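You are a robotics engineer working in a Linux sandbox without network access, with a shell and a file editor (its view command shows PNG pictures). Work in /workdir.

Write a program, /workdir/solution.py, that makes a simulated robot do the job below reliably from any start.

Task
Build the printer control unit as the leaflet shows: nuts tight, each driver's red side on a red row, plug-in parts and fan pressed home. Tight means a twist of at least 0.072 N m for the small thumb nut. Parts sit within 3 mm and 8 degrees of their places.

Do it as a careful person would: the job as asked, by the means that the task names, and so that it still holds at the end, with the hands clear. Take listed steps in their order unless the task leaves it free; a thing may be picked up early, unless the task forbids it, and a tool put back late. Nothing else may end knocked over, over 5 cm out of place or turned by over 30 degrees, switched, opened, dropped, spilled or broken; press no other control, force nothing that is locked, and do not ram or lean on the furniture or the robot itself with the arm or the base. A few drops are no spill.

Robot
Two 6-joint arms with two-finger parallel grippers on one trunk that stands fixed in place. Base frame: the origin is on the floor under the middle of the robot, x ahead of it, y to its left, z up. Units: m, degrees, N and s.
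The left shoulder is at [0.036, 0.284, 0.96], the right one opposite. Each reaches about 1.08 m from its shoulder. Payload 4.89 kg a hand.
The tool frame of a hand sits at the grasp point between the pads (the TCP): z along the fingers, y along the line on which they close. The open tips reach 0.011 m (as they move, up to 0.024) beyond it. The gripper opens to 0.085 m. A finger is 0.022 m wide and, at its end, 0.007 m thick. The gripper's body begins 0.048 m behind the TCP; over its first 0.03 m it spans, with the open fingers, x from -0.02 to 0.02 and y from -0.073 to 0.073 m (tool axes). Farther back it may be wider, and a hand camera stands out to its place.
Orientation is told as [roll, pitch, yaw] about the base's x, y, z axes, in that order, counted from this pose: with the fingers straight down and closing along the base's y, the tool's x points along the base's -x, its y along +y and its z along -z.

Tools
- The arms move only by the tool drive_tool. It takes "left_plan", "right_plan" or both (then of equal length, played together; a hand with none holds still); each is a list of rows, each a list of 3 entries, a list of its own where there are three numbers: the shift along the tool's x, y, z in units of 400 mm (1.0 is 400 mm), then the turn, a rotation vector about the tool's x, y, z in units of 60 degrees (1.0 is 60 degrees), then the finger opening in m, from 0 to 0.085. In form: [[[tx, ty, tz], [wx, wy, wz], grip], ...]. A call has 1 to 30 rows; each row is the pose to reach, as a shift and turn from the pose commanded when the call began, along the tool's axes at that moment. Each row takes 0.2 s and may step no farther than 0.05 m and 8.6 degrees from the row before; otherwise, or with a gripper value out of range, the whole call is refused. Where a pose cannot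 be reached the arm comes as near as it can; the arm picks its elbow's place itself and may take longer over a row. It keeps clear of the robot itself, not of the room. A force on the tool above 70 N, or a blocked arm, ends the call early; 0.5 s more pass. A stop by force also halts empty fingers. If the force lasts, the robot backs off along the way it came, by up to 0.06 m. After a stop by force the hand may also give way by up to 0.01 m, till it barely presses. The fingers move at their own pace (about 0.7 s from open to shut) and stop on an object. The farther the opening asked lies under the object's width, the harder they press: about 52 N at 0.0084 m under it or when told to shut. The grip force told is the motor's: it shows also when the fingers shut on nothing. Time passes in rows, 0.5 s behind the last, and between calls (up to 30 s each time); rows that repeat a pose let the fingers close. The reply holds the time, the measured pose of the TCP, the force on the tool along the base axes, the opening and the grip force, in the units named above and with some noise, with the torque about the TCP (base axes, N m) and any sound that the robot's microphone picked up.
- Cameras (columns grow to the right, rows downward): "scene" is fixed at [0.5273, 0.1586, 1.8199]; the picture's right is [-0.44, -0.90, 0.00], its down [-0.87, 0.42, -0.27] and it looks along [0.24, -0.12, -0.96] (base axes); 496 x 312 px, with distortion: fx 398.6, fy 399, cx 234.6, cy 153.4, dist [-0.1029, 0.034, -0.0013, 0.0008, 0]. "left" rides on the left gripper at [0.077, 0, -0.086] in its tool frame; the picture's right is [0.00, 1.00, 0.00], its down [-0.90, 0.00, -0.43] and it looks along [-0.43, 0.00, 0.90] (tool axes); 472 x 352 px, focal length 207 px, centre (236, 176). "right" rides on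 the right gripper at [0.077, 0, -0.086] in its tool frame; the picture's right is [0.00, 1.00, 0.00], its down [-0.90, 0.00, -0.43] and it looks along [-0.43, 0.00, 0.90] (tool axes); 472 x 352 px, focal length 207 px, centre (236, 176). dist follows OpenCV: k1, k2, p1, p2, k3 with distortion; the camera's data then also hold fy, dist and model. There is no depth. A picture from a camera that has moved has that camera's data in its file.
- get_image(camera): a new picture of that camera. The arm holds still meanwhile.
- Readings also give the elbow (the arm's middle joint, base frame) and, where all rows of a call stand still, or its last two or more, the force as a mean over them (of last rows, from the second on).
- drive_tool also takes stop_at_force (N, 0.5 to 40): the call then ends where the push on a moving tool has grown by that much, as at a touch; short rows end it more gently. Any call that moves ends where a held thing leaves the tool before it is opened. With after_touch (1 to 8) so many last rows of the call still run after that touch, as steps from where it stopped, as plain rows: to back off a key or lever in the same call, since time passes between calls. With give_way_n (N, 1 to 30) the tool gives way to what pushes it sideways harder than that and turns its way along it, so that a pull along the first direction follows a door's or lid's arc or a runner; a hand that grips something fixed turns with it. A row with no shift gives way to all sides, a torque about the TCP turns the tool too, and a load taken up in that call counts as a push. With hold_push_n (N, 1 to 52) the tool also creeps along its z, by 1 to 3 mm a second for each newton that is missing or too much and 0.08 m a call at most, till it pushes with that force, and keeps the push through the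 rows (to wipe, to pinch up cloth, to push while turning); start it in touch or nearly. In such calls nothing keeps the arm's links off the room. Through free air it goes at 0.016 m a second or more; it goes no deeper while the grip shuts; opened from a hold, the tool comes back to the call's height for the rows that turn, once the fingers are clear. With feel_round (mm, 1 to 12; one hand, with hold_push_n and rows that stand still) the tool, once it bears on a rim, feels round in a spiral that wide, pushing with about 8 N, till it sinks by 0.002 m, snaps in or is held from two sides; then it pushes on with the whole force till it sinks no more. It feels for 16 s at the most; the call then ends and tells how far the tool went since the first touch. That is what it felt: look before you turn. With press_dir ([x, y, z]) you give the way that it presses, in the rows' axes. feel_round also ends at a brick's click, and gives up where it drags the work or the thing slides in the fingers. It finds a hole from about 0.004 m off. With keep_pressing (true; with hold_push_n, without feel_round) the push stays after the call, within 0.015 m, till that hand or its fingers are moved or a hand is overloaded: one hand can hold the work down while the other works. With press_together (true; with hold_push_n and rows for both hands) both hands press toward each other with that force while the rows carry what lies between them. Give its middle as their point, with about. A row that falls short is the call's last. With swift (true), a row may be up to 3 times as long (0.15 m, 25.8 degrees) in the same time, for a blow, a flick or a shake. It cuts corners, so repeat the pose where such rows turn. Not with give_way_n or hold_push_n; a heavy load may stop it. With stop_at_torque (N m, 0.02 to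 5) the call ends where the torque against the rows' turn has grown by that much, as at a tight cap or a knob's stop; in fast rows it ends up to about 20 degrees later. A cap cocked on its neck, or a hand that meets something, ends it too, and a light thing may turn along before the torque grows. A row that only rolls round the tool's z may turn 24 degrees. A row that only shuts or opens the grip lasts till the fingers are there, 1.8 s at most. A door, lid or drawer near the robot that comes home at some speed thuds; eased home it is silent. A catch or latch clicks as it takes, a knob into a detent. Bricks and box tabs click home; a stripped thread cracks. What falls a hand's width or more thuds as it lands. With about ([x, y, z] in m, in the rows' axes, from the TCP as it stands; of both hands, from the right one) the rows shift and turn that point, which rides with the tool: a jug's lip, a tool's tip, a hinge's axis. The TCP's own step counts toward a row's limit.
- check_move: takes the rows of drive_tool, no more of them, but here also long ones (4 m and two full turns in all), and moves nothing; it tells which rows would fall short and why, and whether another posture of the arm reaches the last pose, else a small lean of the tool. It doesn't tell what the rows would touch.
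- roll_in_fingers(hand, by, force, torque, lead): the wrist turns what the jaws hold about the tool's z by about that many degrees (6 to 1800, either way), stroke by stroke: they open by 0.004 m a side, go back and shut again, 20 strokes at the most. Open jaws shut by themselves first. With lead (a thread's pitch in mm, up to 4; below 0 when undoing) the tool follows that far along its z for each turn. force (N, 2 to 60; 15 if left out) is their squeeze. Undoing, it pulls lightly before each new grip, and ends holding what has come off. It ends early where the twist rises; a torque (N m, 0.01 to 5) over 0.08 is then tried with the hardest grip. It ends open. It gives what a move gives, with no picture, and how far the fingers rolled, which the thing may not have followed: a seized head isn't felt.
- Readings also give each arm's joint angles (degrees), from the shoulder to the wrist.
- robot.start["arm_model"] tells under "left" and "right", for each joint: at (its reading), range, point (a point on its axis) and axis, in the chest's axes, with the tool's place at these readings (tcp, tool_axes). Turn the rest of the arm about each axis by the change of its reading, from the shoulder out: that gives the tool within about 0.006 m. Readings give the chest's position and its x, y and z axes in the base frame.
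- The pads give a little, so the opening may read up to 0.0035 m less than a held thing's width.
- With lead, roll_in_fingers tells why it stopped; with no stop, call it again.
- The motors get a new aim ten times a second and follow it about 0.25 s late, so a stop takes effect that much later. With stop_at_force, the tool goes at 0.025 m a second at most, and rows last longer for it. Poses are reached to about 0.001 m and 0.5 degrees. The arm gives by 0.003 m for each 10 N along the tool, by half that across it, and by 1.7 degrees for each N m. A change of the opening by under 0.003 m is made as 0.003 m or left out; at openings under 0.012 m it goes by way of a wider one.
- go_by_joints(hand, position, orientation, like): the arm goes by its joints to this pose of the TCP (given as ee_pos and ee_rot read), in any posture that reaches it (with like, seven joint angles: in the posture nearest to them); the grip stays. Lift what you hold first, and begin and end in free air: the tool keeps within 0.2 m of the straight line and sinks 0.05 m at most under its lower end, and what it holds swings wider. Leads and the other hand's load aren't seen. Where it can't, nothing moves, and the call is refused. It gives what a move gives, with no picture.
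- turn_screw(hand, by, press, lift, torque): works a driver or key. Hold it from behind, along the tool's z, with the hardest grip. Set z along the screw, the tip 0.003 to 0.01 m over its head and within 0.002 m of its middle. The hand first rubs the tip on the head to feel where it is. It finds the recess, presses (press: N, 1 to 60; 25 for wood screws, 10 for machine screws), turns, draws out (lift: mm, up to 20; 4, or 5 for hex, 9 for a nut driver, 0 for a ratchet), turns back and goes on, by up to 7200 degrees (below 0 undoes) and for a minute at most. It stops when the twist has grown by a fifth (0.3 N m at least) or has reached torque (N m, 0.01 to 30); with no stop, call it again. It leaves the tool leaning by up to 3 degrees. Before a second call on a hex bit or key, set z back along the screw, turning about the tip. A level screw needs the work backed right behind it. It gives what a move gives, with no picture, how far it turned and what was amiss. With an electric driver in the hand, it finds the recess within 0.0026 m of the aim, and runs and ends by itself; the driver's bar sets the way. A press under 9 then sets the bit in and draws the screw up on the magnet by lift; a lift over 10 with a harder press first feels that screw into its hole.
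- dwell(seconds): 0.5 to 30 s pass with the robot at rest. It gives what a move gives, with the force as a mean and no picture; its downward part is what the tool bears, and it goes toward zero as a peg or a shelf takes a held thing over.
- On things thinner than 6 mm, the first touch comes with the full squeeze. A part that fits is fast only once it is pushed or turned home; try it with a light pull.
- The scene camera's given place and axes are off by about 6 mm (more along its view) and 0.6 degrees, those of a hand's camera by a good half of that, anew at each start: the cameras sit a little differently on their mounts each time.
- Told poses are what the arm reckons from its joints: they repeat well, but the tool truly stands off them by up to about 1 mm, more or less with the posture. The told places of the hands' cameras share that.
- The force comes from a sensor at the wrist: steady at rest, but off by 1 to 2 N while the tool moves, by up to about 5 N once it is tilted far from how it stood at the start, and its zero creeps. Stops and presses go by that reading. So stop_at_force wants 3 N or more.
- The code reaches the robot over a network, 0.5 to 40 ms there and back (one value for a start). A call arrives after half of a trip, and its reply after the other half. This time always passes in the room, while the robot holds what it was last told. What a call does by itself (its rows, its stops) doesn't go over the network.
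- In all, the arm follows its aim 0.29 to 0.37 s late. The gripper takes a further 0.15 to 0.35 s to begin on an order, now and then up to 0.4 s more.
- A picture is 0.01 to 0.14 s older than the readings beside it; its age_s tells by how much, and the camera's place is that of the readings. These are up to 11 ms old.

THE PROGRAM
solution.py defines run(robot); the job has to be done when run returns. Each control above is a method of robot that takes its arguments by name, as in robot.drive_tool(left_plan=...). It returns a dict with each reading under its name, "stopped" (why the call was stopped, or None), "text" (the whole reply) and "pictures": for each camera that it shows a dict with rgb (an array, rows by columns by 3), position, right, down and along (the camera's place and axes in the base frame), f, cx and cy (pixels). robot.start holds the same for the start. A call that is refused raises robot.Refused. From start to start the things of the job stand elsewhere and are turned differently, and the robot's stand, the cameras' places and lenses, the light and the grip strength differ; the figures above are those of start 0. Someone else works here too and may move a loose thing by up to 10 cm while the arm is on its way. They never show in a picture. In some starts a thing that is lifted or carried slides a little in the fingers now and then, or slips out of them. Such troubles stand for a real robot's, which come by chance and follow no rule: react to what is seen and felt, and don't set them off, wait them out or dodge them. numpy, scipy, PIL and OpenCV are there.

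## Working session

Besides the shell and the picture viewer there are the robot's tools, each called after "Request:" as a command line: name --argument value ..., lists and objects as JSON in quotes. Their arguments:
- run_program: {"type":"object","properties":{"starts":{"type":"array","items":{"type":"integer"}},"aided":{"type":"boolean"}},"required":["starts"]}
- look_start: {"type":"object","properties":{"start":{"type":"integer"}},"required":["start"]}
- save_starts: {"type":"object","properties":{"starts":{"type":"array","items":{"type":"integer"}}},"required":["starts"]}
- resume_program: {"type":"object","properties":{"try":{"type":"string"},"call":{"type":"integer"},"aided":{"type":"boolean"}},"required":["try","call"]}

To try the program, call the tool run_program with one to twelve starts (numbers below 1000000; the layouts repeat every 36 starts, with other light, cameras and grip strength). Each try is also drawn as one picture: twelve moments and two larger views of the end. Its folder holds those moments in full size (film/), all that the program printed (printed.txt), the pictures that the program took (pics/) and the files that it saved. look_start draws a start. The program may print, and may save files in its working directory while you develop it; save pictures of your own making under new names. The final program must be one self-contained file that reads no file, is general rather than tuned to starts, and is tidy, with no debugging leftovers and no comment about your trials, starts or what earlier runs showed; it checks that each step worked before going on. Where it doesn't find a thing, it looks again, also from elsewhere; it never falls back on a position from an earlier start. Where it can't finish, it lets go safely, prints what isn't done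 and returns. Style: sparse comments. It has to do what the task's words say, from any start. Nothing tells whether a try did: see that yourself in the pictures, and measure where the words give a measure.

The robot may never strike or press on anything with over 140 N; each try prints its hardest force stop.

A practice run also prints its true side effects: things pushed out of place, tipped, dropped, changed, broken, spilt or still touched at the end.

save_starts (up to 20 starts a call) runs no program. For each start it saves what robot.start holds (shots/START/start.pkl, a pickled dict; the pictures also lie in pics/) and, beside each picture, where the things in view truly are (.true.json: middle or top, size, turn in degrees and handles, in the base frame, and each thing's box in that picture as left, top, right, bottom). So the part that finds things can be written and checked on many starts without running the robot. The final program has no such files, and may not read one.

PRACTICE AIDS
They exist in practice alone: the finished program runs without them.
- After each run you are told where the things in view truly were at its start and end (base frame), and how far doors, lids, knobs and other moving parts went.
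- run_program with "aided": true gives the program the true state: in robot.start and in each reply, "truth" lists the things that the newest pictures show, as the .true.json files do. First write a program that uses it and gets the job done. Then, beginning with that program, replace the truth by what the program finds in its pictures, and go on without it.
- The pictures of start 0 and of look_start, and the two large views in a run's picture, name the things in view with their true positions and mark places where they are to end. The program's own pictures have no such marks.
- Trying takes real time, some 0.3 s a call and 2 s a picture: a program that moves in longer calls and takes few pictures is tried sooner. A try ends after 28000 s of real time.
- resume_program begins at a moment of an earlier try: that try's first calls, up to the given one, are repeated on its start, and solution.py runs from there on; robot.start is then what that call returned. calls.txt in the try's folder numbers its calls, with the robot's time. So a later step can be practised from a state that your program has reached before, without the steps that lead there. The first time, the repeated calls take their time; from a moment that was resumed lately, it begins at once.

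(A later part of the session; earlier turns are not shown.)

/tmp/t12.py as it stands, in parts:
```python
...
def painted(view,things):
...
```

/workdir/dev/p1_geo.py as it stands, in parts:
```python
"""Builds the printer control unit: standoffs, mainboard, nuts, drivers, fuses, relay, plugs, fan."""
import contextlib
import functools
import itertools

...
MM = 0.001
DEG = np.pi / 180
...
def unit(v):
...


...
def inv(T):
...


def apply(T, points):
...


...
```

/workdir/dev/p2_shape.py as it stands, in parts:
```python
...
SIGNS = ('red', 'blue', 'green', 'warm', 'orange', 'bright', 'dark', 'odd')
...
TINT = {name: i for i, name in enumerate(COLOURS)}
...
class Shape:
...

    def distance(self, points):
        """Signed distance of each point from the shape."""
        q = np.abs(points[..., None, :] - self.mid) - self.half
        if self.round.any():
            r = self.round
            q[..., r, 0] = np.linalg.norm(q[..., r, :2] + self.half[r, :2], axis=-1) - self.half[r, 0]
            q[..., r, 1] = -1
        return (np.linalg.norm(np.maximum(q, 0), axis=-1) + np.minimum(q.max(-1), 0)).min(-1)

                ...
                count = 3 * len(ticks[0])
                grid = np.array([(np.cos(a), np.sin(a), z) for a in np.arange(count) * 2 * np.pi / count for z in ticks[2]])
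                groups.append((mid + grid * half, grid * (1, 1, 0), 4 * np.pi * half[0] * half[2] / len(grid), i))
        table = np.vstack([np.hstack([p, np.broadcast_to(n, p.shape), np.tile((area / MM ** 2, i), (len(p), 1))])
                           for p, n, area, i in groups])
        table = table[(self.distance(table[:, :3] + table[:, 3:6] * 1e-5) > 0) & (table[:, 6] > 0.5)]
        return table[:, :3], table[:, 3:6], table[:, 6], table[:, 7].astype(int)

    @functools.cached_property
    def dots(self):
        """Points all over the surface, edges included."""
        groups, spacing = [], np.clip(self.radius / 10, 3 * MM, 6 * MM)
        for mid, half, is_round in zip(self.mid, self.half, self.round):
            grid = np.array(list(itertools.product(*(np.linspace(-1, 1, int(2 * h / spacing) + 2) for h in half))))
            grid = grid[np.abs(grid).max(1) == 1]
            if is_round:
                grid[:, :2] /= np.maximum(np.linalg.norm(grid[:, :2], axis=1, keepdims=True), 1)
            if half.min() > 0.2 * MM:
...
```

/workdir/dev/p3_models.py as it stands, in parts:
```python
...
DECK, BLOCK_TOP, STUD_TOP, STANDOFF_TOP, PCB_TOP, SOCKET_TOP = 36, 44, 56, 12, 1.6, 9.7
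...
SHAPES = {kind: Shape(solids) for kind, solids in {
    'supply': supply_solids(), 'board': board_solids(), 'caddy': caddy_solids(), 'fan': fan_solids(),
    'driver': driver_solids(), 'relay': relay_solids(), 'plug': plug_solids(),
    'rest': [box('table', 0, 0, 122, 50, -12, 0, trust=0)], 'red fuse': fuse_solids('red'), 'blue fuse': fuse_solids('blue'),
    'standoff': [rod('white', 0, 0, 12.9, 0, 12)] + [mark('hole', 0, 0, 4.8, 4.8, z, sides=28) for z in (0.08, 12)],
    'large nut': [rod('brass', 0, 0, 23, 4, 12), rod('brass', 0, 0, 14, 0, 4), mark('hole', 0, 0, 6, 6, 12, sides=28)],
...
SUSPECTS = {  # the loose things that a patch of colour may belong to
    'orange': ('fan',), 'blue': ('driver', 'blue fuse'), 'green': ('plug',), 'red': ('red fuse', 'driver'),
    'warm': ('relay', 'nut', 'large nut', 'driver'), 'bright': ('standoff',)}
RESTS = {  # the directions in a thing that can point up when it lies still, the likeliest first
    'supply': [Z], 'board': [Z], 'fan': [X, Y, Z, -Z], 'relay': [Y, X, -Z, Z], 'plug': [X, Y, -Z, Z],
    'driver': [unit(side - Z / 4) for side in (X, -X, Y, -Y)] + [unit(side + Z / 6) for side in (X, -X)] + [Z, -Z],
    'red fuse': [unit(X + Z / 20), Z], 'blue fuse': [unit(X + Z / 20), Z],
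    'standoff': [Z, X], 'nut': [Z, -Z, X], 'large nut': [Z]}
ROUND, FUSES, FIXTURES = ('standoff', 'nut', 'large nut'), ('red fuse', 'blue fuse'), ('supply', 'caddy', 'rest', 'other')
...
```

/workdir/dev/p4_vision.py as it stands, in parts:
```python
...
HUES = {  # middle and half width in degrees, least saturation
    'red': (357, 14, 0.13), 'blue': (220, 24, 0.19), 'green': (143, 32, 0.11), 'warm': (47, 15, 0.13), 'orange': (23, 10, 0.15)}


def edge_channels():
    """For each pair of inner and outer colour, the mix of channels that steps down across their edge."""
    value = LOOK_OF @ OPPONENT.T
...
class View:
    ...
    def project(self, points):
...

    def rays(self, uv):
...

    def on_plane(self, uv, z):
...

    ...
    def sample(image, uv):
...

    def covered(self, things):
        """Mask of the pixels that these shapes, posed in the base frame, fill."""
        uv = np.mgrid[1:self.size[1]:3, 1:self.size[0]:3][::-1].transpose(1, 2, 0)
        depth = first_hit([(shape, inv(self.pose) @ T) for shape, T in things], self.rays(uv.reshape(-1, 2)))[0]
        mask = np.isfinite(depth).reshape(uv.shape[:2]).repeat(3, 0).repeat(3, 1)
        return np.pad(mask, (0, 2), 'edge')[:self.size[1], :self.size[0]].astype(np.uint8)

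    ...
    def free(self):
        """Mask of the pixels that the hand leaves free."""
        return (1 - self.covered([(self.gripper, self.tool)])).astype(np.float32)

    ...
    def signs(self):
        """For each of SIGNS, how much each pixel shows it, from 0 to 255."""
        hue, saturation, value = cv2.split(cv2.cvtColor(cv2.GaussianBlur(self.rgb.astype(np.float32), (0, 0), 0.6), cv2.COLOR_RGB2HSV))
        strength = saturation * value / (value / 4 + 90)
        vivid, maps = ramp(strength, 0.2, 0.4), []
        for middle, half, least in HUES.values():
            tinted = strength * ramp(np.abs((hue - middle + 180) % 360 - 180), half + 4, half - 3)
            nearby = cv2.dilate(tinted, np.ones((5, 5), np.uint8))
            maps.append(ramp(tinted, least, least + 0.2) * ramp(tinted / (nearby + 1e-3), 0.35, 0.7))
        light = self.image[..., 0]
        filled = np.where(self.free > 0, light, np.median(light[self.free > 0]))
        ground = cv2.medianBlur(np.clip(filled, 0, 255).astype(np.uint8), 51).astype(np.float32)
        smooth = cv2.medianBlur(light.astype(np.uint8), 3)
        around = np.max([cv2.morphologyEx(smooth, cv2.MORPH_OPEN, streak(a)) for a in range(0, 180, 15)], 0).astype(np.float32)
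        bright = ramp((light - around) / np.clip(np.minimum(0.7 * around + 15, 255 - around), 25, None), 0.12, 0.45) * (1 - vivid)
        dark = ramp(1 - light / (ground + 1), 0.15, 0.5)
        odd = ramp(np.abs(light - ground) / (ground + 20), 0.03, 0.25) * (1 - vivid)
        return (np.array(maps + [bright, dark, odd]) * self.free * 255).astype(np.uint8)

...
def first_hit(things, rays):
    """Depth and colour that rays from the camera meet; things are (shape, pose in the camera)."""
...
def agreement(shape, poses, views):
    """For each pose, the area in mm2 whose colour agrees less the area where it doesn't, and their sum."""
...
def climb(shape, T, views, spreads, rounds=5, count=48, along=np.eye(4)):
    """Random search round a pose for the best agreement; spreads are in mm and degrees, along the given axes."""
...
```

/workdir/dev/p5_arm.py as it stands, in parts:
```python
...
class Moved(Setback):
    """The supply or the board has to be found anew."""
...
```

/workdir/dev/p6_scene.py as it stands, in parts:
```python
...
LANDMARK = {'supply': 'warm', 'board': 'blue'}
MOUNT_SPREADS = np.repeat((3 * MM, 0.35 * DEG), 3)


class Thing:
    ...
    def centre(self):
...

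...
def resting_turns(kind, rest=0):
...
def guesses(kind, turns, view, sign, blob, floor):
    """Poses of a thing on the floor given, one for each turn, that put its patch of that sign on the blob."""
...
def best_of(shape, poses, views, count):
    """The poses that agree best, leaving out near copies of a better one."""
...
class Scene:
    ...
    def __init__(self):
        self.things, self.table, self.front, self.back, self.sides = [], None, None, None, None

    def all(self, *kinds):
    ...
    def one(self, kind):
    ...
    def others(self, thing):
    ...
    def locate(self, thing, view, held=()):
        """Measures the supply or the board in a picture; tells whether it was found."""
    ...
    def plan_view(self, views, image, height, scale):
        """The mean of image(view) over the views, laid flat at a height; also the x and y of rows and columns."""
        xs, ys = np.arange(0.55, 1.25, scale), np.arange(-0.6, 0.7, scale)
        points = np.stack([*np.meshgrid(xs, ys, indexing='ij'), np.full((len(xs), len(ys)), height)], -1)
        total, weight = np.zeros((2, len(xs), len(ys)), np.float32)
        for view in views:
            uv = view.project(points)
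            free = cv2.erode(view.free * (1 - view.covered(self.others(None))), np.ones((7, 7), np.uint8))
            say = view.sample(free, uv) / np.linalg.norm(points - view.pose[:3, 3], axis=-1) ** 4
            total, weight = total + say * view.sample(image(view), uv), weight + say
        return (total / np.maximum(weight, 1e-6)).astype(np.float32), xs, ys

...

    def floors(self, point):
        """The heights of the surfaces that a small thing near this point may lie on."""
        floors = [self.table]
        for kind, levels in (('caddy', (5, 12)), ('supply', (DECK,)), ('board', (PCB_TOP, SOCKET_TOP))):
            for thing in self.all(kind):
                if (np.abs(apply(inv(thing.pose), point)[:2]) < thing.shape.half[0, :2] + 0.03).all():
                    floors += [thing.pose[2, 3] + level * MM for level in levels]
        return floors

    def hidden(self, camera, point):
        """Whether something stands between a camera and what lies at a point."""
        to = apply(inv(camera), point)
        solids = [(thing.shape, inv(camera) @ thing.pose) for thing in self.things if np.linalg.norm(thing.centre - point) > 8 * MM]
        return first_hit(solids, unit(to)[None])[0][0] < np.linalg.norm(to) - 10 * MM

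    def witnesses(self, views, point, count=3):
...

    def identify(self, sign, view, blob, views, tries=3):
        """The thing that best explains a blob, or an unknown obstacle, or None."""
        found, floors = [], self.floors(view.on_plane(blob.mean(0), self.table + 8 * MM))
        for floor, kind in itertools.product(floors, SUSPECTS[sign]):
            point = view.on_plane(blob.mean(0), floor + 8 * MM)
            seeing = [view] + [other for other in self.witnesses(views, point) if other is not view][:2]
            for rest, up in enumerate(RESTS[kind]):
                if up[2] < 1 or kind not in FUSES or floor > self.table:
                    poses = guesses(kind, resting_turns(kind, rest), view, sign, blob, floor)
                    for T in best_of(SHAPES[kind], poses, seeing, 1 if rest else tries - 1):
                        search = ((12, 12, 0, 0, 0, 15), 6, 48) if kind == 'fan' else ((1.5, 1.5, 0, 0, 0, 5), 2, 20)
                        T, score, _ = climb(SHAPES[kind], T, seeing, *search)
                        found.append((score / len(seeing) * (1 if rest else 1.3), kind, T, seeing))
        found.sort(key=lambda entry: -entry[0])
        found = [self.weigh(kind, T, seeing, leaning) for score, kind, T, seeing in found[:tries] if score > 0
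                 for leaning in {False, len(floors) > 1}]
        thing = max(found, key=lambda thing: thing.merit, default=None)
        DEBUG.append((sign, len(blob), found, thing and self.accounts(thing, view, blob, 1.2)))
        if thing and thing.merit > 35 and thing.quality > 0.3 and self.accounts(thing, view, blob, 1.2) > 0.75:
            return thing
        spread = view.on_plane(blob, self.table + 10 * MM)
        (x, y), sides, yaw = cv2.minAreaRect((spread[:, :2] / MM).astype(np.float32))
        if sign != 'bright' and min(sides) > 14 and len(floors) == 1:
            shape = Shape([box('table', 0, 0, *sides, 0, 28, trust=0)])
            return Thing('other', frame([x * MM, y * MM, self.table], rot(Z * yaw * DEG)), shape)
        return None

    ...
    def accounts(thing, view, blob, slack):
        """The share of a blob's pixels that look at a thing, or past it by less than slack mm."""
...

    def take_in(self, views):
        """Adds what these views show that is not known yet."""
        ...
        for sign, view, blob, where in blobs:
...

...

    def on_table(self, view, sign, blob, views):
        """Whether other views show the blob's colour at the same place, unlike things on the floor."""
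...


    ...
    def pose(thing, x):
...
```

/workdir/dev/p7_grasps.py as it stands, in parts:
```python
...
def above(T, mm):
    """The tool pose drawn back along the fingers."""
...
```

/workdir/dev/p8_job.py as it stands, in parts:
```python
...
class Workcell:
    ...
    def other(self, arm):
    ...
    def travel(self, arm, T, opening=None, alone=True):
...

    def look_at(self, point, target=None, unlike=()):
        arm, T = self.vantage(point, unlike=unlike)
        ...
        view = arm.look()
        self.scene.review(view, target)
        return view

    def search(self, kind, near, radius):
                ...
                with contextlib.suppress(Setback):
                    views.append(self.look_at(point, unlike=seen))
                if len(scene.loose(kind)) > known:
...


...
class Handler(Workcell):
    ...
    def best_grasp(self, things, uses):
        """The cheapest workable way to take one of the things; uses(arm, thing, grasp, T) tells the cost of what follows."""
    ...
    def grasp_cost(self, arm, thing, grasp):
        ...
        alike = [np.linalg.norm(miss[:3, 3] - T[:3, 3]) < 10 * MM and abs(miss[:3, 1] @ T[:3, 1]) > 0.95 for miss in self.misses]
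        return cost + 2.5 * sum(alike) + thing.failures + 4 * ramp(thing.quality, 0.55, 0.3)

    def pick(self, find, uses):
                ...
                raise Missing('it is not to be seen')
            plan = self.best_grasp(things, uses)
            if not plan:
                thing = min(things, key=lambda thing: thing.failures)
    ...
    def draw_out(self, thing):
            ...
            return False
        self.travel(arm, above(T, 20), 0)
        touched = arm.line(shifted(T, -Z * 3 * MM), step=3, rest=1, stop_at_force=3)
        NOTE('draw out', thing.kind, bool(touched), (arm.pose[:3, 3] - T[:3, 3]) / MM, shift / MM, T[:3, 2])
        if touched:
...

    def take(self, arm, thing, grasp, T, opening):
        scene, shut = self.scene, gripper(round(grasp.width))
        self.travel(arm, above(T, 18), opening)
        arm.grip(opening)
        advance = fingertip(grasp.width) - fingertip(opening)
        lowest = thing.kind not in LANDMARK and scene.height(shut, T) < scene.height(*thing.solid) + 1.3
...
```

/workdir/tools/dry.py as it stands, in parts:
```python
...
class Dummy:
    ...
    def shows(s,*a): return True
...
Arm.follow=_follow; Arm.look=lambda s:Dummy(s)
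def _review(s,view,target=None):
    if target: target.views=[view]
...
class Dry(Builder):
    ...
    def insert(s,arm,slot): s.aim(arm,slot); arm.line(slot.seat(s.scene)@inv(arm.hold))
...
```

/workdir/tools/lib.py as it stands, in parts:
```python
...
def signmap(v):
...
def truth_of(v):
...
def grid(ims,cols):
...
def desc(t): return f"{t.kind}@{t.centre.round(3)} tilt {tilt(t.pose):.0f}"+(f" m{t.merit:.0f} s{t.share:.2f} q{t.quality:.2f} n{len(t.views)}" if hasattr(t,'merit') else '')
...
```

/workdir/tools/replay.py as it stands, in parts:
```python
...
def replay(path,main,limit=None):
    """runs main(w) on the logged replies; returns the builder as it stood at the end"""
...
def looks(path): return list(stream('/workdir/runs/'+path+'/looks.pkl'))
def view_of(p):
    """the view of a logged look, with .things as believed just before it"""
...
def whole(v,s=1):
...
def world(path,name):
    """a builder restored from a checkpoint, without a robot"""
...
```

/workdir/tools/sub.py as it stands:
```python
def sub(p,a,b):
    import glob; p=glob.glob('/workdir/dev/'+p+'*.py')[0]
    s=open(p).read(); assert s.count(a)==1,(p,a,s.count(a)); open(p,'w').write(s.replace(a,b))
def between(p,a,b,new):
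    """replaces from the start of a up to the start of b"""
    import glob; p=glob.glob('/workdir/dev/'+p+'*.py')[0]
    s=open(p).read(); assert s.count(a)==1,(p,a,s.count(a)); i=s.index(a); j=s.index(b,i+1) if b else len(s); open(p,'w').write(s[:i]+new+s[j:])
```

View /workdir/v/a.png

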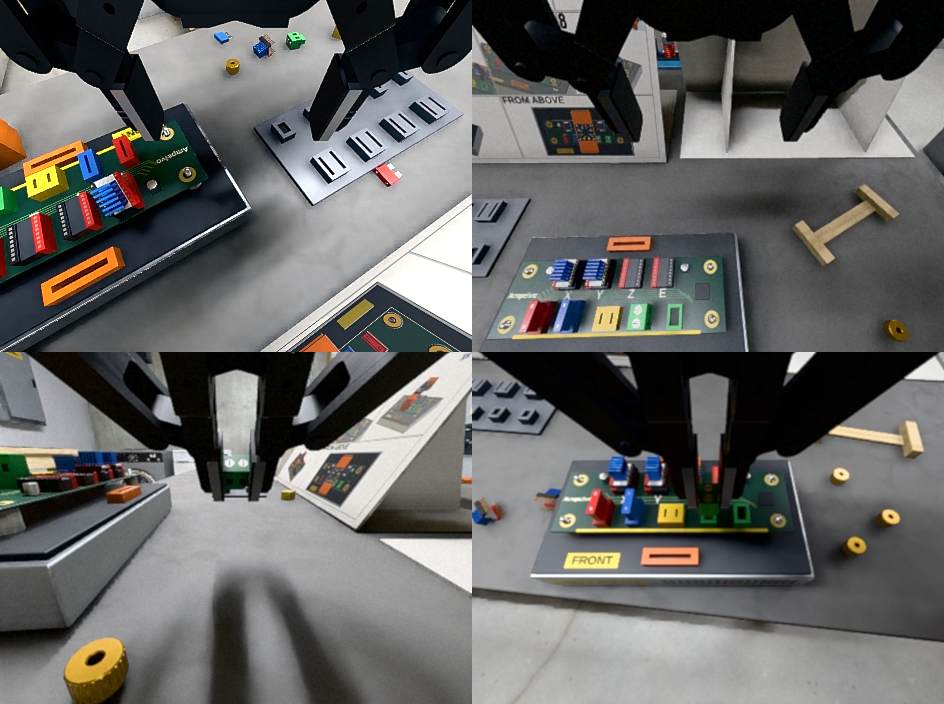

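```bash
cd /workdir; cat > /tmp/e.py <<'E'
import sys; sys.path.insert(0,'tools')
from sub import *
sub('p1',"import contextlib\n","import contextlib\nimport copy\n")
between('p4',"    def covered(self, things):","    @functools.cached_property\n    def free",'''    def painted(self, things, step=3):
        """The colour that these shapes, posed in the base frame, give each pixel; -1 where there is none."""
        uv = np.mgrid[1:self.size[1]:step, 1:self.size[0]:step][::-1].transpose(1, 2, 0)
        depth, tint = first_hit([(shape, inv(self.pose) @ T) for shape, T in things], self.rays(uv.reshape(-1, 2)))
        tint = np.where(np.isfinite(depth), tint, -1).reshape(uv.shape[:2]).repeat(step, 0).repeat(step, 1)
        return np.pad(tint, (0, 2), 'edge')[:self.size[1], :self.size[0]]

    def without(self, things):
        """A copy in which the colours that these shapes explain speak neither for nor against anything."""
        tint, hue, view = self.painted(things, 2), self.hsv[0], copy.copy(self)
        view.signs = self.signs.copy()
        vars(view).pop('evidence', None)
        for sign, colours in EXPLAINED.items():
            explained = cv2.dilate(np.isin(tint, [TINT[colour] for colour in colours]).astype(np.uint8), np.ones((7, 7), np.uint8)) > 0
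            laminate = (tint == TINT['pcb']) & (self.signs[SIGNS.index('green')] > 127)
            if sign == 'green' and laminate.any():
                explained |= (cv2.dilate(laminate.astype(np.uint8), np.ones((7, 7), np.uint8)) > 0) & (hue > np.percentile(hue[laminate], 70) - 15)
            shown = view.signs[SIGNS.index(sign)]
            shown[explained] = np.minimum(shown[explained], 110)
        return view

    @functools.cached_property
    def hsv(self):
        return cv2.split(cv2.cvtColor(cv2.GaussianBlur(self.rgb.astype(np.float32), (0, 0), 0.6), cv2.COLOR_RGB2HSV))

''')
sub('p4',"return (1 - self.covered([(self.gripper, self.tool)])).astype(np.float32)","return (self.painted([(self.gripper, self.tool)]) < 0).astype(np.float32)")
sub('p4',"hue, saturation, value = cv2.split(cv2.cvtColor(cv2.GaussianBlur(self.rgb.astype(np.float32), (0, 0), 0.6), cv2.COLOR_RGB2HSV))\n        strength","hue, saturation, value = self.hsv\n        strength")
sub('p4',"""'orange': (23, 10, 0.15)}
""","""'orange': (23, 10, 0.15)}
EXPLAINED = {  # the colours that may show a sign
    'red': ('red', 'orange'), 'blue': ('blue',), 'green': ('green',), 'orange': ('orange', 'red', 'brass'),
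    'warm': ('yellow', 'brass', 'pins', 'gold', 'orange'), 'bright': ('white', 'steel', 'pale', 'case', 'gold')}
""")
sub('p6',"view.free * (1 - view.covered(self.others(None)))","view.free * (view.painted(self.others(None)) < 0)")
between('p6',"    def floors(self, point):","    def hidden(",'''    def floors(self, view, blob):
        """The heights of the surfaces that a small thing seen at a blob may lie on."""
        floors = [self.table]
        for kind, levels in (('caddy', (5, 12)), ('supply', (DECK,)), ('board', (PCB_TOP, SOCKET_TOP))):
            for thing, level in itertools.product(self.all(kind), levels):
                floor = thing.pose[2, 3] + level * MM
                if (np.abs(apply(inv(thing.pose), view.on_plane(blob.mean(0), floor + 6 * MM))[:2]) < thing.shape.half[0, :2] + 0.02).all():
                    floors.append(floor)
        return [floor for floor in floors if floor == max(floors) or not self.hidden(view.pose, view.on_plane(blob.mean(0), floor + 10 * MM))]

    def on_unit(self, view, blob):
        """Whether a blob is seen against the supply, the board or what is built on them."""
        return any(self.accounts(thing, view, blob, 3) > 0.5 for thing in self.all(*LANDMARK))

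''')
between('p6',"    def identify(self, sign","        found.sort(key",'''    def identify(self, sign, view, blob, views, tries=3, kinds=None):
        """The thing that best explains a blob, or an unknown obstacle, or None."""
        found, floors = [], self.floors(view, blob)
        uneven = floors != [self.table]
        for floor, kind in itertools.product(floors, kinds or SUSPECTS[sign]):
            point = view.on_plane(blob.mean(0), floor + 8 * MM)
            seeing = [view] + [other for other in self.witnesses(views, point) if other.pose[0, 3] != view.pose[0, 3]][:2]
            choices = [resting_turns(kind, rest) for rest, up in enumerate(RESTS[kind]) if up[2] < 1 or kind not in FUSES or uneven]
            for rest, choice in enumerate(choices + [ANY_TURN] * (uneven and tries > 3)):
                poses = guesses(kind, choice, view, sign, blob, floor)
                for T in best_of(SHAPES[kind], poses, seeing, tries - 1 if rest in (0, len(choices)) else 1):
                    search = ((12, 12, 0, 0, 0, 15), 6, 48) if kind == 'fan' else ((1.5, 1.5, 0, 0, 0, 5), 2, 20)
                    T, score, _ = climb(SHAPES[kind], T, seeing, *search)
                    found.append((score / len(seeing) * (1 if rest else 1.3), kind, T, seeing))
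''')
sub('p6',"for leaning in {False, len(floors) > 1}]","for leaning in {False, uneven}]")
sub('p6',"if sign != 'bright' and min(sides) > 14 and len(floors) == 1:","if sign != 'bright' and min(sides) > 14 and not uneven and not kinds:")
sub('p6',"MOUNT_SPREADS = np.repeat((3 * MM, 0.35 * DEG), 3)","MOUNT_SPREADS = np.repeat((3 * MM, 0.35 * DEG), 3)\nANY_TURN = Rotation.from_quat(np.random.default_rng(0).normal(size=(700, 4))).as_matrix()")
between('p6',"    def take_in(self, views):","    def on_table(",'''    def take_in(self, views, wanted=None):
        """Adds what these views show that is not known yet; on the unit itself, only things of the wanted kind."""
        blobs = [(sign, view, blob) for view in views for sign in SUSPECTS for blob in view.blobs(sign)]
        blobs = [(sign, view, blob, view.on_plane(blob.mean(0), self.table + 6 * MM)) for sign, view, blob in blobs]
        blobs.sort(key=lambda b: (list(SUSPECTS).index(b[0]), not b[1].shows(b[3], 12 * MM), -len(b[2])))
        for sign, view, blob, where in blobs:
            on_unit = self.on_unit(view, blob)
            where = view.on_plane(blob.mean(0), self.table + 0.05) if on_unit else where
            distance = np.linalg.norm(view.pose[:3, 3] - where)
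            area = len(blob) * (distance / view.f / MM) ** 2
            inside = self.front - 0.02 < where[0] < self.back - 4 * MM and abs(where[1]) < 0.66
            if not inside or distance > (0.42 if len(views) > 1 else 0.3) or area < 30 or not view.shows(where, 12 * MM * (len(views) == 1)):
                continue
            known = [thing for thing in self.things if thing.kind not in ('caddy', 'rest', *LANDMARK) and not (on_unit and thing.placed)]
            if any(self.accounts(thing, view, blob, 3) > 0.5 for thing in known):
                continue
            if on_unit:
                thing = wanted in SUSPECTS[sign] and self.identify(sign, view, blob, [], 6, [wanted])
            else:
                thing = self.on_table(view, sign, blob, views) and self.identify(sign, view, blob, views)
            if thing:
                self.things.append(thing)

    def review(self, view, target=None, wanted=None):
        """Forgets the loose things that have gone, measures the target anew, and adds what has turned up."""
        if target and target.kind in LANDMARK:
            if not self.locate(target, view):
                raise Moved(f'the {target.kind} is not where it was')
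            target = None
        if wanted or target and self.one('supply').distance(target.centre) < 0.04:
            base = next(thing for thing in self.all('board') + self.all('supply') if thing.placed)
            if view.shows(base.centre) and np.linalg.norm(base.centre - view.pose[:3, 3]) < 0.25:
                self.locate(base, view)
            view.signs = view.without([thing.solid for thing in self.things if thing.placed or thing.kind == 'board']).signs
        for thing in [thing for thing in self.things if thing.kind not in FIXTURES + ('board',) and not thing.placed]:
            near = np.linalg.norm(thing.centre - view.pose[:3, 3]) < 0.25
            if thing is target or near and view.shows(thing.centre, 10 * MM) and not self.hidden(view.pose, thing.centre):
                blobs = [(sign, blob) for sign in SUSPECTS if thing.kind in SUSPECTS[sign] for blob in view.blobs(sign)
                         if self.accounts(thing, view, blob, 4) > 0.4]
                if not blobs or thing is target:
                    self.things.remove(thing)
                if blobs and thing is target:
                    sign, blob = max(blobs, key=lambda entry: len(entry[1]) * (thing.kind != 'driver' or entry[0] == 'blue'))
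                    unmoved = agreement(thing.shape, thing.pose[None], [view])[0][0] > 0
                    better = self.identify(sign, view, blob, thing.views * int(unmoved), 6)
                    if better and better.kind != 'other':
                        vars(thing).update(vars(better), failures=thing.failures)
                    else:
                        thing.failures += 1
                    if thing.failures < 5:
                        self.things.append(thing)
        self.things = [thing for thing in self.things if thing.kind != 'other' or not view.shows(thing.centre, thing.shape.radius)
                       or np.linalg.norm(thing.centre - view.pose[:3, 3]) > 0.25 or self.hidden(view.pose, thing.centre + Z * 0.02)]
        self.take_in([view], wanted)

''')
sub('p6',"if other.pose[0, 3] != view.pose[0, 3]][:2]","if other is not view][:2]")
# mutate the view in place
between('p4',"    def without(self, things):","    @functools.cached_property\n    def hsv",'''    def discount(self, things):
        """Lets the colours that these shapes explain speak neither for nor against anything else."""
        def near(mask):
            return cv2.dilate(mask.astype(np.uint8), np.ones((7, 7), np.uint8)) > 0

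        tint, hue = self.painted(things, 2), self.hsv[0]
        laminate = (tint == TINT['pcb']) & (self.signs[SIGNS.index('green')] > 127)
        for sign, colours in EXPLAINED.items():
            explained, shown = near(np.isin(tint, [TINT[colour] for colour in colours])), self.signs[SIGNS.index(sign)]
            if sign == 'green' and laminate.any():
                explained |= near(tint == TINT['pcb']) & (hue > np.percentile(hue[laminate], 70) - 15)
            shown[explained] = np.minimum(shown[explained], 110)
        vars(self).pop('evidence', None)
        self.blobs.cache_clear()

''')
sub('p6',"view.signs = view.without([thing.solid for thing in self.things if thing.placed or thing.kind == 'board']).signs","view.discount([thing.solid for thing in self.things if thing.placed or thing.kind == 'board'])")
sub('p1',"import copy\n","")
sub('p8',"    def look_at(self, point, target=None, unlike=()):","    def look_at(self, point, target=None, unlike=(), wanted=None):")
sub('p8',"        self.scene.review(view, target)\n        return view","        self.scene.review(view, target, wanted)\n        return view")
sub('p8',"views.append(self.look_at(point, unlike=seen))","views.append(self.look_at(point, None, seen, kind))")
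E
python3 /tmp/e.py; sed -i 's/def _review(s,view,target=None):/def _review(s,view,target=None,wanted=None):/' tools/dry.py; cat > /tmp/t13.py <<'E'
exec(open('/workdir/tools/replay.py').read())
ims=[]
w=world('017_start2','4')
for p in looks('017_start2'):
    if 205<p['call']<230 and not p['held']:
        v=view_of(p); w.scene.things=v.things; n=list(v.things); t0=time.time()
        w.scene.review(v,None,'driver')
        print(p['call'],[desc(t) for t in w.scene.things if t not in n],'%.1fs'%(time.time()-t0),[(u['centre'],u['tilt']) for u in truth_of(v) if 'driver' in u['name'] and u['centre'][2]>0.76])
        v.things=w.scene.things; ims+=[whole(v),signmap(v)]
grid(ims[:6],2)
E
python3 /tmp/t13.py
```

```text
209 ['driver@[0.861 0.024 0.796] tilt 103 m207 s0.53 q0.47 n1'] 0.7s [([0.86, 0.029, 0.798], 37)]
211 ['other@[ 0.8   -0.218  0.745] tilt 0'] 0.5s [([0.86, 0.029, 0.798], 37)]
213 ['driver@[0.922 0.008 0.743] tilt 75 m317 s0.88 q0.51 n1', 'standoff@[0.832 0.159 0.751] tilt 5 m46 s0.17 q0.43 n1'] 1.1s [([0.86, 0.029, 0.798], 37)]
215 ['driver@[0.862 0.026 0.783] tilt 93 m188 s0.61 q0.44 n1'] 0.7s [([0.86, 0.029, 0.798], 37)]
217 [] 0.2s [([0.86, 0.029, 0.798], 37)]
219 ['driver@[0.854 0.016 0.787] tilt 104 m193 s0.65 q0.37 n1', 'driver@[0.896 0.202 0.749] tilt 119 m35 s0.09 q0.37 n1'] 0.9s [([0.86, 0.029, 0.798], 37)]
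224 [] 0.1s [([0.86, 0.029, 0.798], 37)]
```

View /workdir/v/a.png

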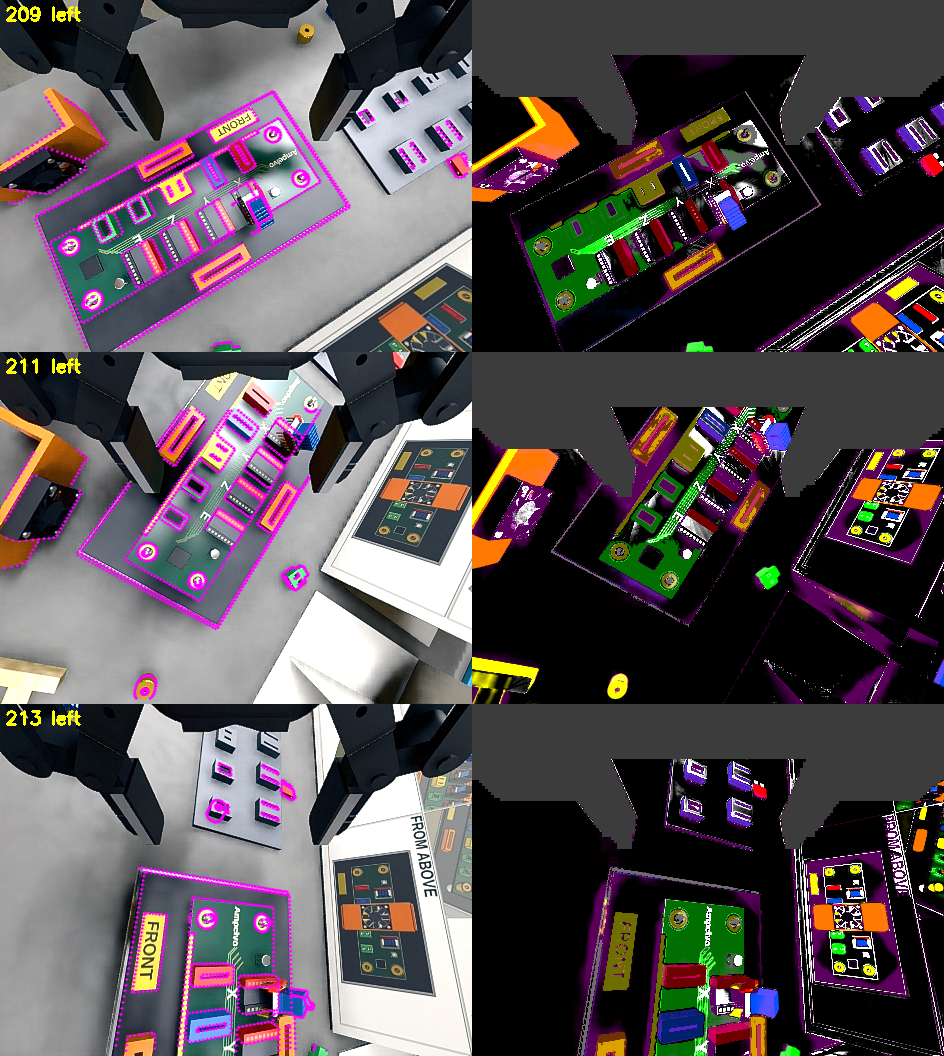

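```bash
cd /workdir; cat > /tmp/e.py <<'E'
import sys; sys.path.insert(0,'tools')
from sub import *
sub('p6',"""        uneven = floors != [self.table]
""","""        uneven = floors != [self.table]
        if kinds:
            height, views = self.triangulate(view, sign, blob)
            floors = height - np.array([3, 7, 11]) * MM if views else floors
""")
sub('p6',"    def on_unit(self, view, blob):",'''    def triangulate(self, view, sign, blob):
        """The height at which the latest pictures from elsewhere show a blob's colour on its line of sight, and those pictures."""
        heights = self.table + np.arange(0, 0.09, 0.002)
        points = view.on_plane(np.tile(blob.mean(0), (len(heights), 1)), heights)
        others = [other for other in self.recent if unit(other.pose[:3, 3] - points[25]) @ unit(view.pose[:3, 3] - points[25]) < 0.97]
        votes = np.array([other.sample(cv2.blur((other.signs[SIGNS.index(sign)] > 127).astype(np.float32), (11, 11)),
                                       other.project(points)[None])[0] for other in others]).reshape(-1, len(heights))
        best = votes.sum(0).argmax()
        return heights[best], [other for other, vote in zip(others, votes) if vote[best] > 0.3]

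    def on_unit(self, view, blob):''')
sub('p6',"self.things, self.table, self.front, self.back, self.sides = [], None, None, None, None","self.things, self.recent, self.table, self.front, self.back, self.sides = [], [], None, None, None, None")
sub('p6',"""        if wanted or target and self.one('supply').distance(target.centre) < 0.04:
""","""        if target and target.centre[2] > self.table + 0.035:
            wanted = target.kind
        if wanted:
""")
sub('p6',"""thing.placed or thing.kind == 'board'])
""","""thing.placed or thing.kind == 'board'])
            self.recent = self.recent[-3:] + [view]
""")
sub('p6',"better = self.identify(sign, view, blob, thing.views * int(unmoved), 6)","better = self.identify(sign, view, blob, thing.views * int(unmoved), 6, wanted and [wanted])")
sub('p6',"if thing and thing.merit > 35 and thing.quality > 0.3 and","if thing and thing.merit > 35 and thing.share > 0.18 and thing.quality > 0.3 and")
sub('p8',"""        self.travel(arm, above(T, 18), opening)
""","""        self.travel(arm, above(T, 18), opening)
        scene.recent = []
""")
sub('p8',"""        self.travel(arm, above(T, 20), 0)
""","""        self.travel(arm, above(T, 20), 0)
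        self.scene.recent = []
""")
sub('p8',"""        return cost + 2.5 * sum(alike) + thing.failures""","""        cost += 4 * (grasp.use != 'move' and thing.perched(self.scene))
        return cost + 2.5 * sum(alike) + thing.failures""")
sub('p6',"if target and target.centre[2] > self.table + 0.035:","if target and target.perched(self):")
sub('p6',"""    def distance(self, points):
        return self.shape.distance(apply(inv(self.pose), points))
""","""    def distance(self, points):
        return self.shape.distance(apply(inv(self.pose), points))

    def perched(self, scene):
        \"\"\"Whether it is a small part that has fallen on the unit.\"\"\"
        return self.shape.radius < 0.03 and self.centre[2] > scene.table + 0.033
""")
sub('p8',"""            plan = self.best_grasp(things, uses)
""","""            unsure = [thing for thing in things if thing.perched(scene) and len(thing.views) < 2 and thing.failures < 2]
            if unsure:
                unsure[0].failures += 1
                self.look_at(unsure[0].centre, unsure[0], scene.recent)
                continue
            plan = self.best_grasp([thing for thing in things if thing.perched(scene)] or things, uses)
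""")
E
python3 /tmp/e.py; cat > /tmp/t13.py <<'E'
exec(open('/workdir/tools/replay.py').read())
ims=[]
w=world('017_start2','4')
for p in looks('017_start2'):
    if 205<p['call']<230 and not p['held']:
        v=view_of(p); w.scene.things=v.things; n=list(v.things); t0=time.time()
        w.scene.review(v,None,'driver')
        print(p['call'],[desc(t) for t in w.scene.things if t not in n],'%.1fs'%(time.time()-t0))
E
python3 /tmp/t13.py;  cut -c1-250 /tmp/d1.txt /tmp/d2.txt | grep -v " ok   pass"; cat /tmp/d1.txt /tmp/d2.txt | wc -l
```

```text
209 ['driver@[0.861 0.024 0.796] tilt 103 m207 s0.53 q0.47 n1'] 1.1s
211 ['other@[ 0.8   -0.218  0.745] tilt 0'] 1.0s
213 [] 1.7s
215 [] 1.6s
217 [] 0.3s
219 [] 1.7s
224 [] 0.1s
30 ok  {'path room -7 None': 1} pass 10 down ['standoff', 'plug', 'nut', 'nut', 'driver', 'blue fuse'] 35s
20
```

```bash
cd /workdir && wc -l dev/*.py && cat tools/build.sh && cat dev/g5.py && cat dev/debug.py
```

```text
    39 dev/base0.py
    86 dev/base1.py
     1 dev/cp.py
    67 dev/debug.py
    13 dev/e1.py
    30 dev/e2.py
    37 dev/e3.py
    41 dev/e4.py
    20 dev/e5.py
    61 dev/fitparts.py
    17 dev/g1.py
    17 dev/g2.py
    18 dev/g3.py
    18 dev/g4.py
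    15 dev/g5.py
     2 dev/g6.py
    79 dev/p1_geo.py
   147 dev/p2_shape.py
   142 dev/p3_models.py
   285 dev/p4_vision.py
   145 dev/p5_arm.py
   382 dev/p6_scene.py
   104 dev/p7_grasps.py
   464 dev/p8_job.py
   363 dev/p9_build.py
  2593 total
#!/bin/bash
cd /workdir; cat dev/p[1-9]_*.py > solution.py; for f in "$@"; do cat dev/$f.py >> solution.py; done; python3 -m py_compile solution.py && wc -l solution.py
SKIP=(5,6,7,8,11,12); LIMIT[0]=6
def main(w):
    w.attempt(w.survey); w.attempt(w.position_supply); checkpoint(w,'placed')
    for i,slot in enumerate(w.slots):
        if i in SKIP: continue
        NOTE('=== slot',i,slot.kind)
        r=w.attempt(lambda:w.fill(slot),slot.kind)
        if r: print('not done',i,slot.kind,r); w.recover()
        checkpoint(w,str(i))
def run(robot):
    w=Builder(Counting(robot)); WORLD.append(w)
    try: main(w)
    except End: pass
    except Exception: traceback.print_exc(limit=-2)
    finally: save(); print(sum('SETBACK' in n for n in NOTES),'setbacks; done',sum(s.done for s in w.slots))
# ==== development only
import pickle, time, traceback, base64, resource
np.set_printoptions(precision=4,suppress=True,linewidth=200,legacy='1.25')
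LIMIT=[99]; NOTES=[]; TALK=[0]; SHOTS=[]; CALLS=[0]; ROBOT=[None]; LOOKS=[0]
def live(): return not isinstance(ROBOT[0].r,Replay)
def NOTE(*a):
    NOTES.append(f'[{CALLS[0]}] '+' '.join(map(str,a)))
    if live(): open('notes.txt','a').write(NOTES[-1]+'\n')
    elif TALK[0]: print(NOTES[-1])
    if a[0]=='SETBACK' and sum('SETBACK' in n for n in NOTES)>=LIMIT[0]: raise End()
def _look(self):
    r=self.robot.get_image(camera=self.hand); p=dict(r['pictures'][self.hand]); v=View(p,self)
    p.update(hand=self.hand,state={k:x for k,x in self.readings.items() if k not in('pictures','text','truth','arm_model')},truth=r.get('truth'),call=CALLS[0],
             mount=self.mount,held=self.held.kind if self.held else None,hold=self.hold,
             things=[(t.kind,t.pose,t.shape.solids if t.kind=='other' else None,t.placed) for t in WORLD[0].scene.things] if WORLD else [])
    v.meta=p; v.number=LOOKS[0]; LOOKS[0]+=1
    if live(): pickle.dump(p,open('looks.pkl','ab'))
    return v
Arm.look=_look; WORLD=[]
def save(): NOTE('memory MB',resource.getrusage(resource.RUSAGE_SELF).ru_maxrss//1000,'cpu',round(time.process_time()))
class Counting:
    def __init__(s,r):
        s.r=r; s.start=r.start; s.Refused=r.Refused; ROBOT[0]=s
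        if live(): pickle.dump(r.start,open('replies.pkl','wb'))
    def __getattr__(s,k):
        f=getattr(s.r,k)
        def g(**kw):
            CALLS[0]+=1
            try: r=f(**kw)
            except s.Refused as e: r=str(e)
            if live(): pickle.dump((k,kw,r),open('replies.pkl','ab'))
            if isinstance(r,str): raise s.Refused(r)
            extra=[l for l in r['text'].split('\n') if l and not l.startswith(('left_','right_','time_s','chest','left joints allow','right joints allow','stopped','stops so far','hardest press','strokes','fingers rolled'))] if k!='get_image' else []
            why=(r.get('stopped') or '').replace('; the commanded pose is now the measured one','')
            if extra or (why and not('stop_at_force' in kw and 'as much as was asked' in why)): NOTE('   |',k,why,extra or '')
            return r
        return g
def stream(path):
    with open(path,'rb') as f:
        while True:
            try: yield pickle.load(f)
            except (EOFError,pickle.UnpicklingError): return
class End(BaseException): pass
class Replay:
    class Refused(Exception): pass
    def __init__(s,path,limit=None): s.it=stream(path+'/replies.pkl'); s.start=next(s.it); s.n=0; s.limit=limit or 1e9
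    def __getattr__(s,k):
        def g(**kw):
            e=next(s.it,None)
            if s.n>=s.limit or e is None or e[0]!=k: raise End(s.n,k)
            s.n+=1
            if isinstance(e[2],str): raise s.Refused(e[2])
            return e[2]
        return g
def checkpoint(w,name):
    sc=w.scene
    d=dict(scene={k:v for k,v in vars(sc).items() if k!='things'},mounts=[a.mount for a in w.arms],
           things=[(t.kind,t.pose,t.shape.solids if t.kind=='other' else None,t.placed,t.quality) for t in sc.things],
           slots=[(s.done,sc.things.index(s.thing) if s.thing in sc.things else None) for s in w.slots])
    if live(): open(f'cp_{name}.py','w').write(f'STATE={base64.b64encode(pickle.dumps(d))!r}\n')
    NOTE('== checkpoint',name,'call',CALLS[0],'t',w.arms[0].readings['time_s'])
def restore(w,state=None):
    d=pickle.loads(base64.b64decode(state or STATE)); sc=w.scene; vars(sc).update(d['scene'])
    for a,m in zip(w.arms,d['mounts']): a.mount=m
    for kind,pose,solids,placed,q in d['things']:
        t=Thing(kind,pose,solids and Shape(solids)); t.placed,t.quality=placed,q; sc.things.append(t)
    for s,(done,k) in zip(w.slots,d['slots']): s.done,s.thing=done,None if k is None else sc.things[k]
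```

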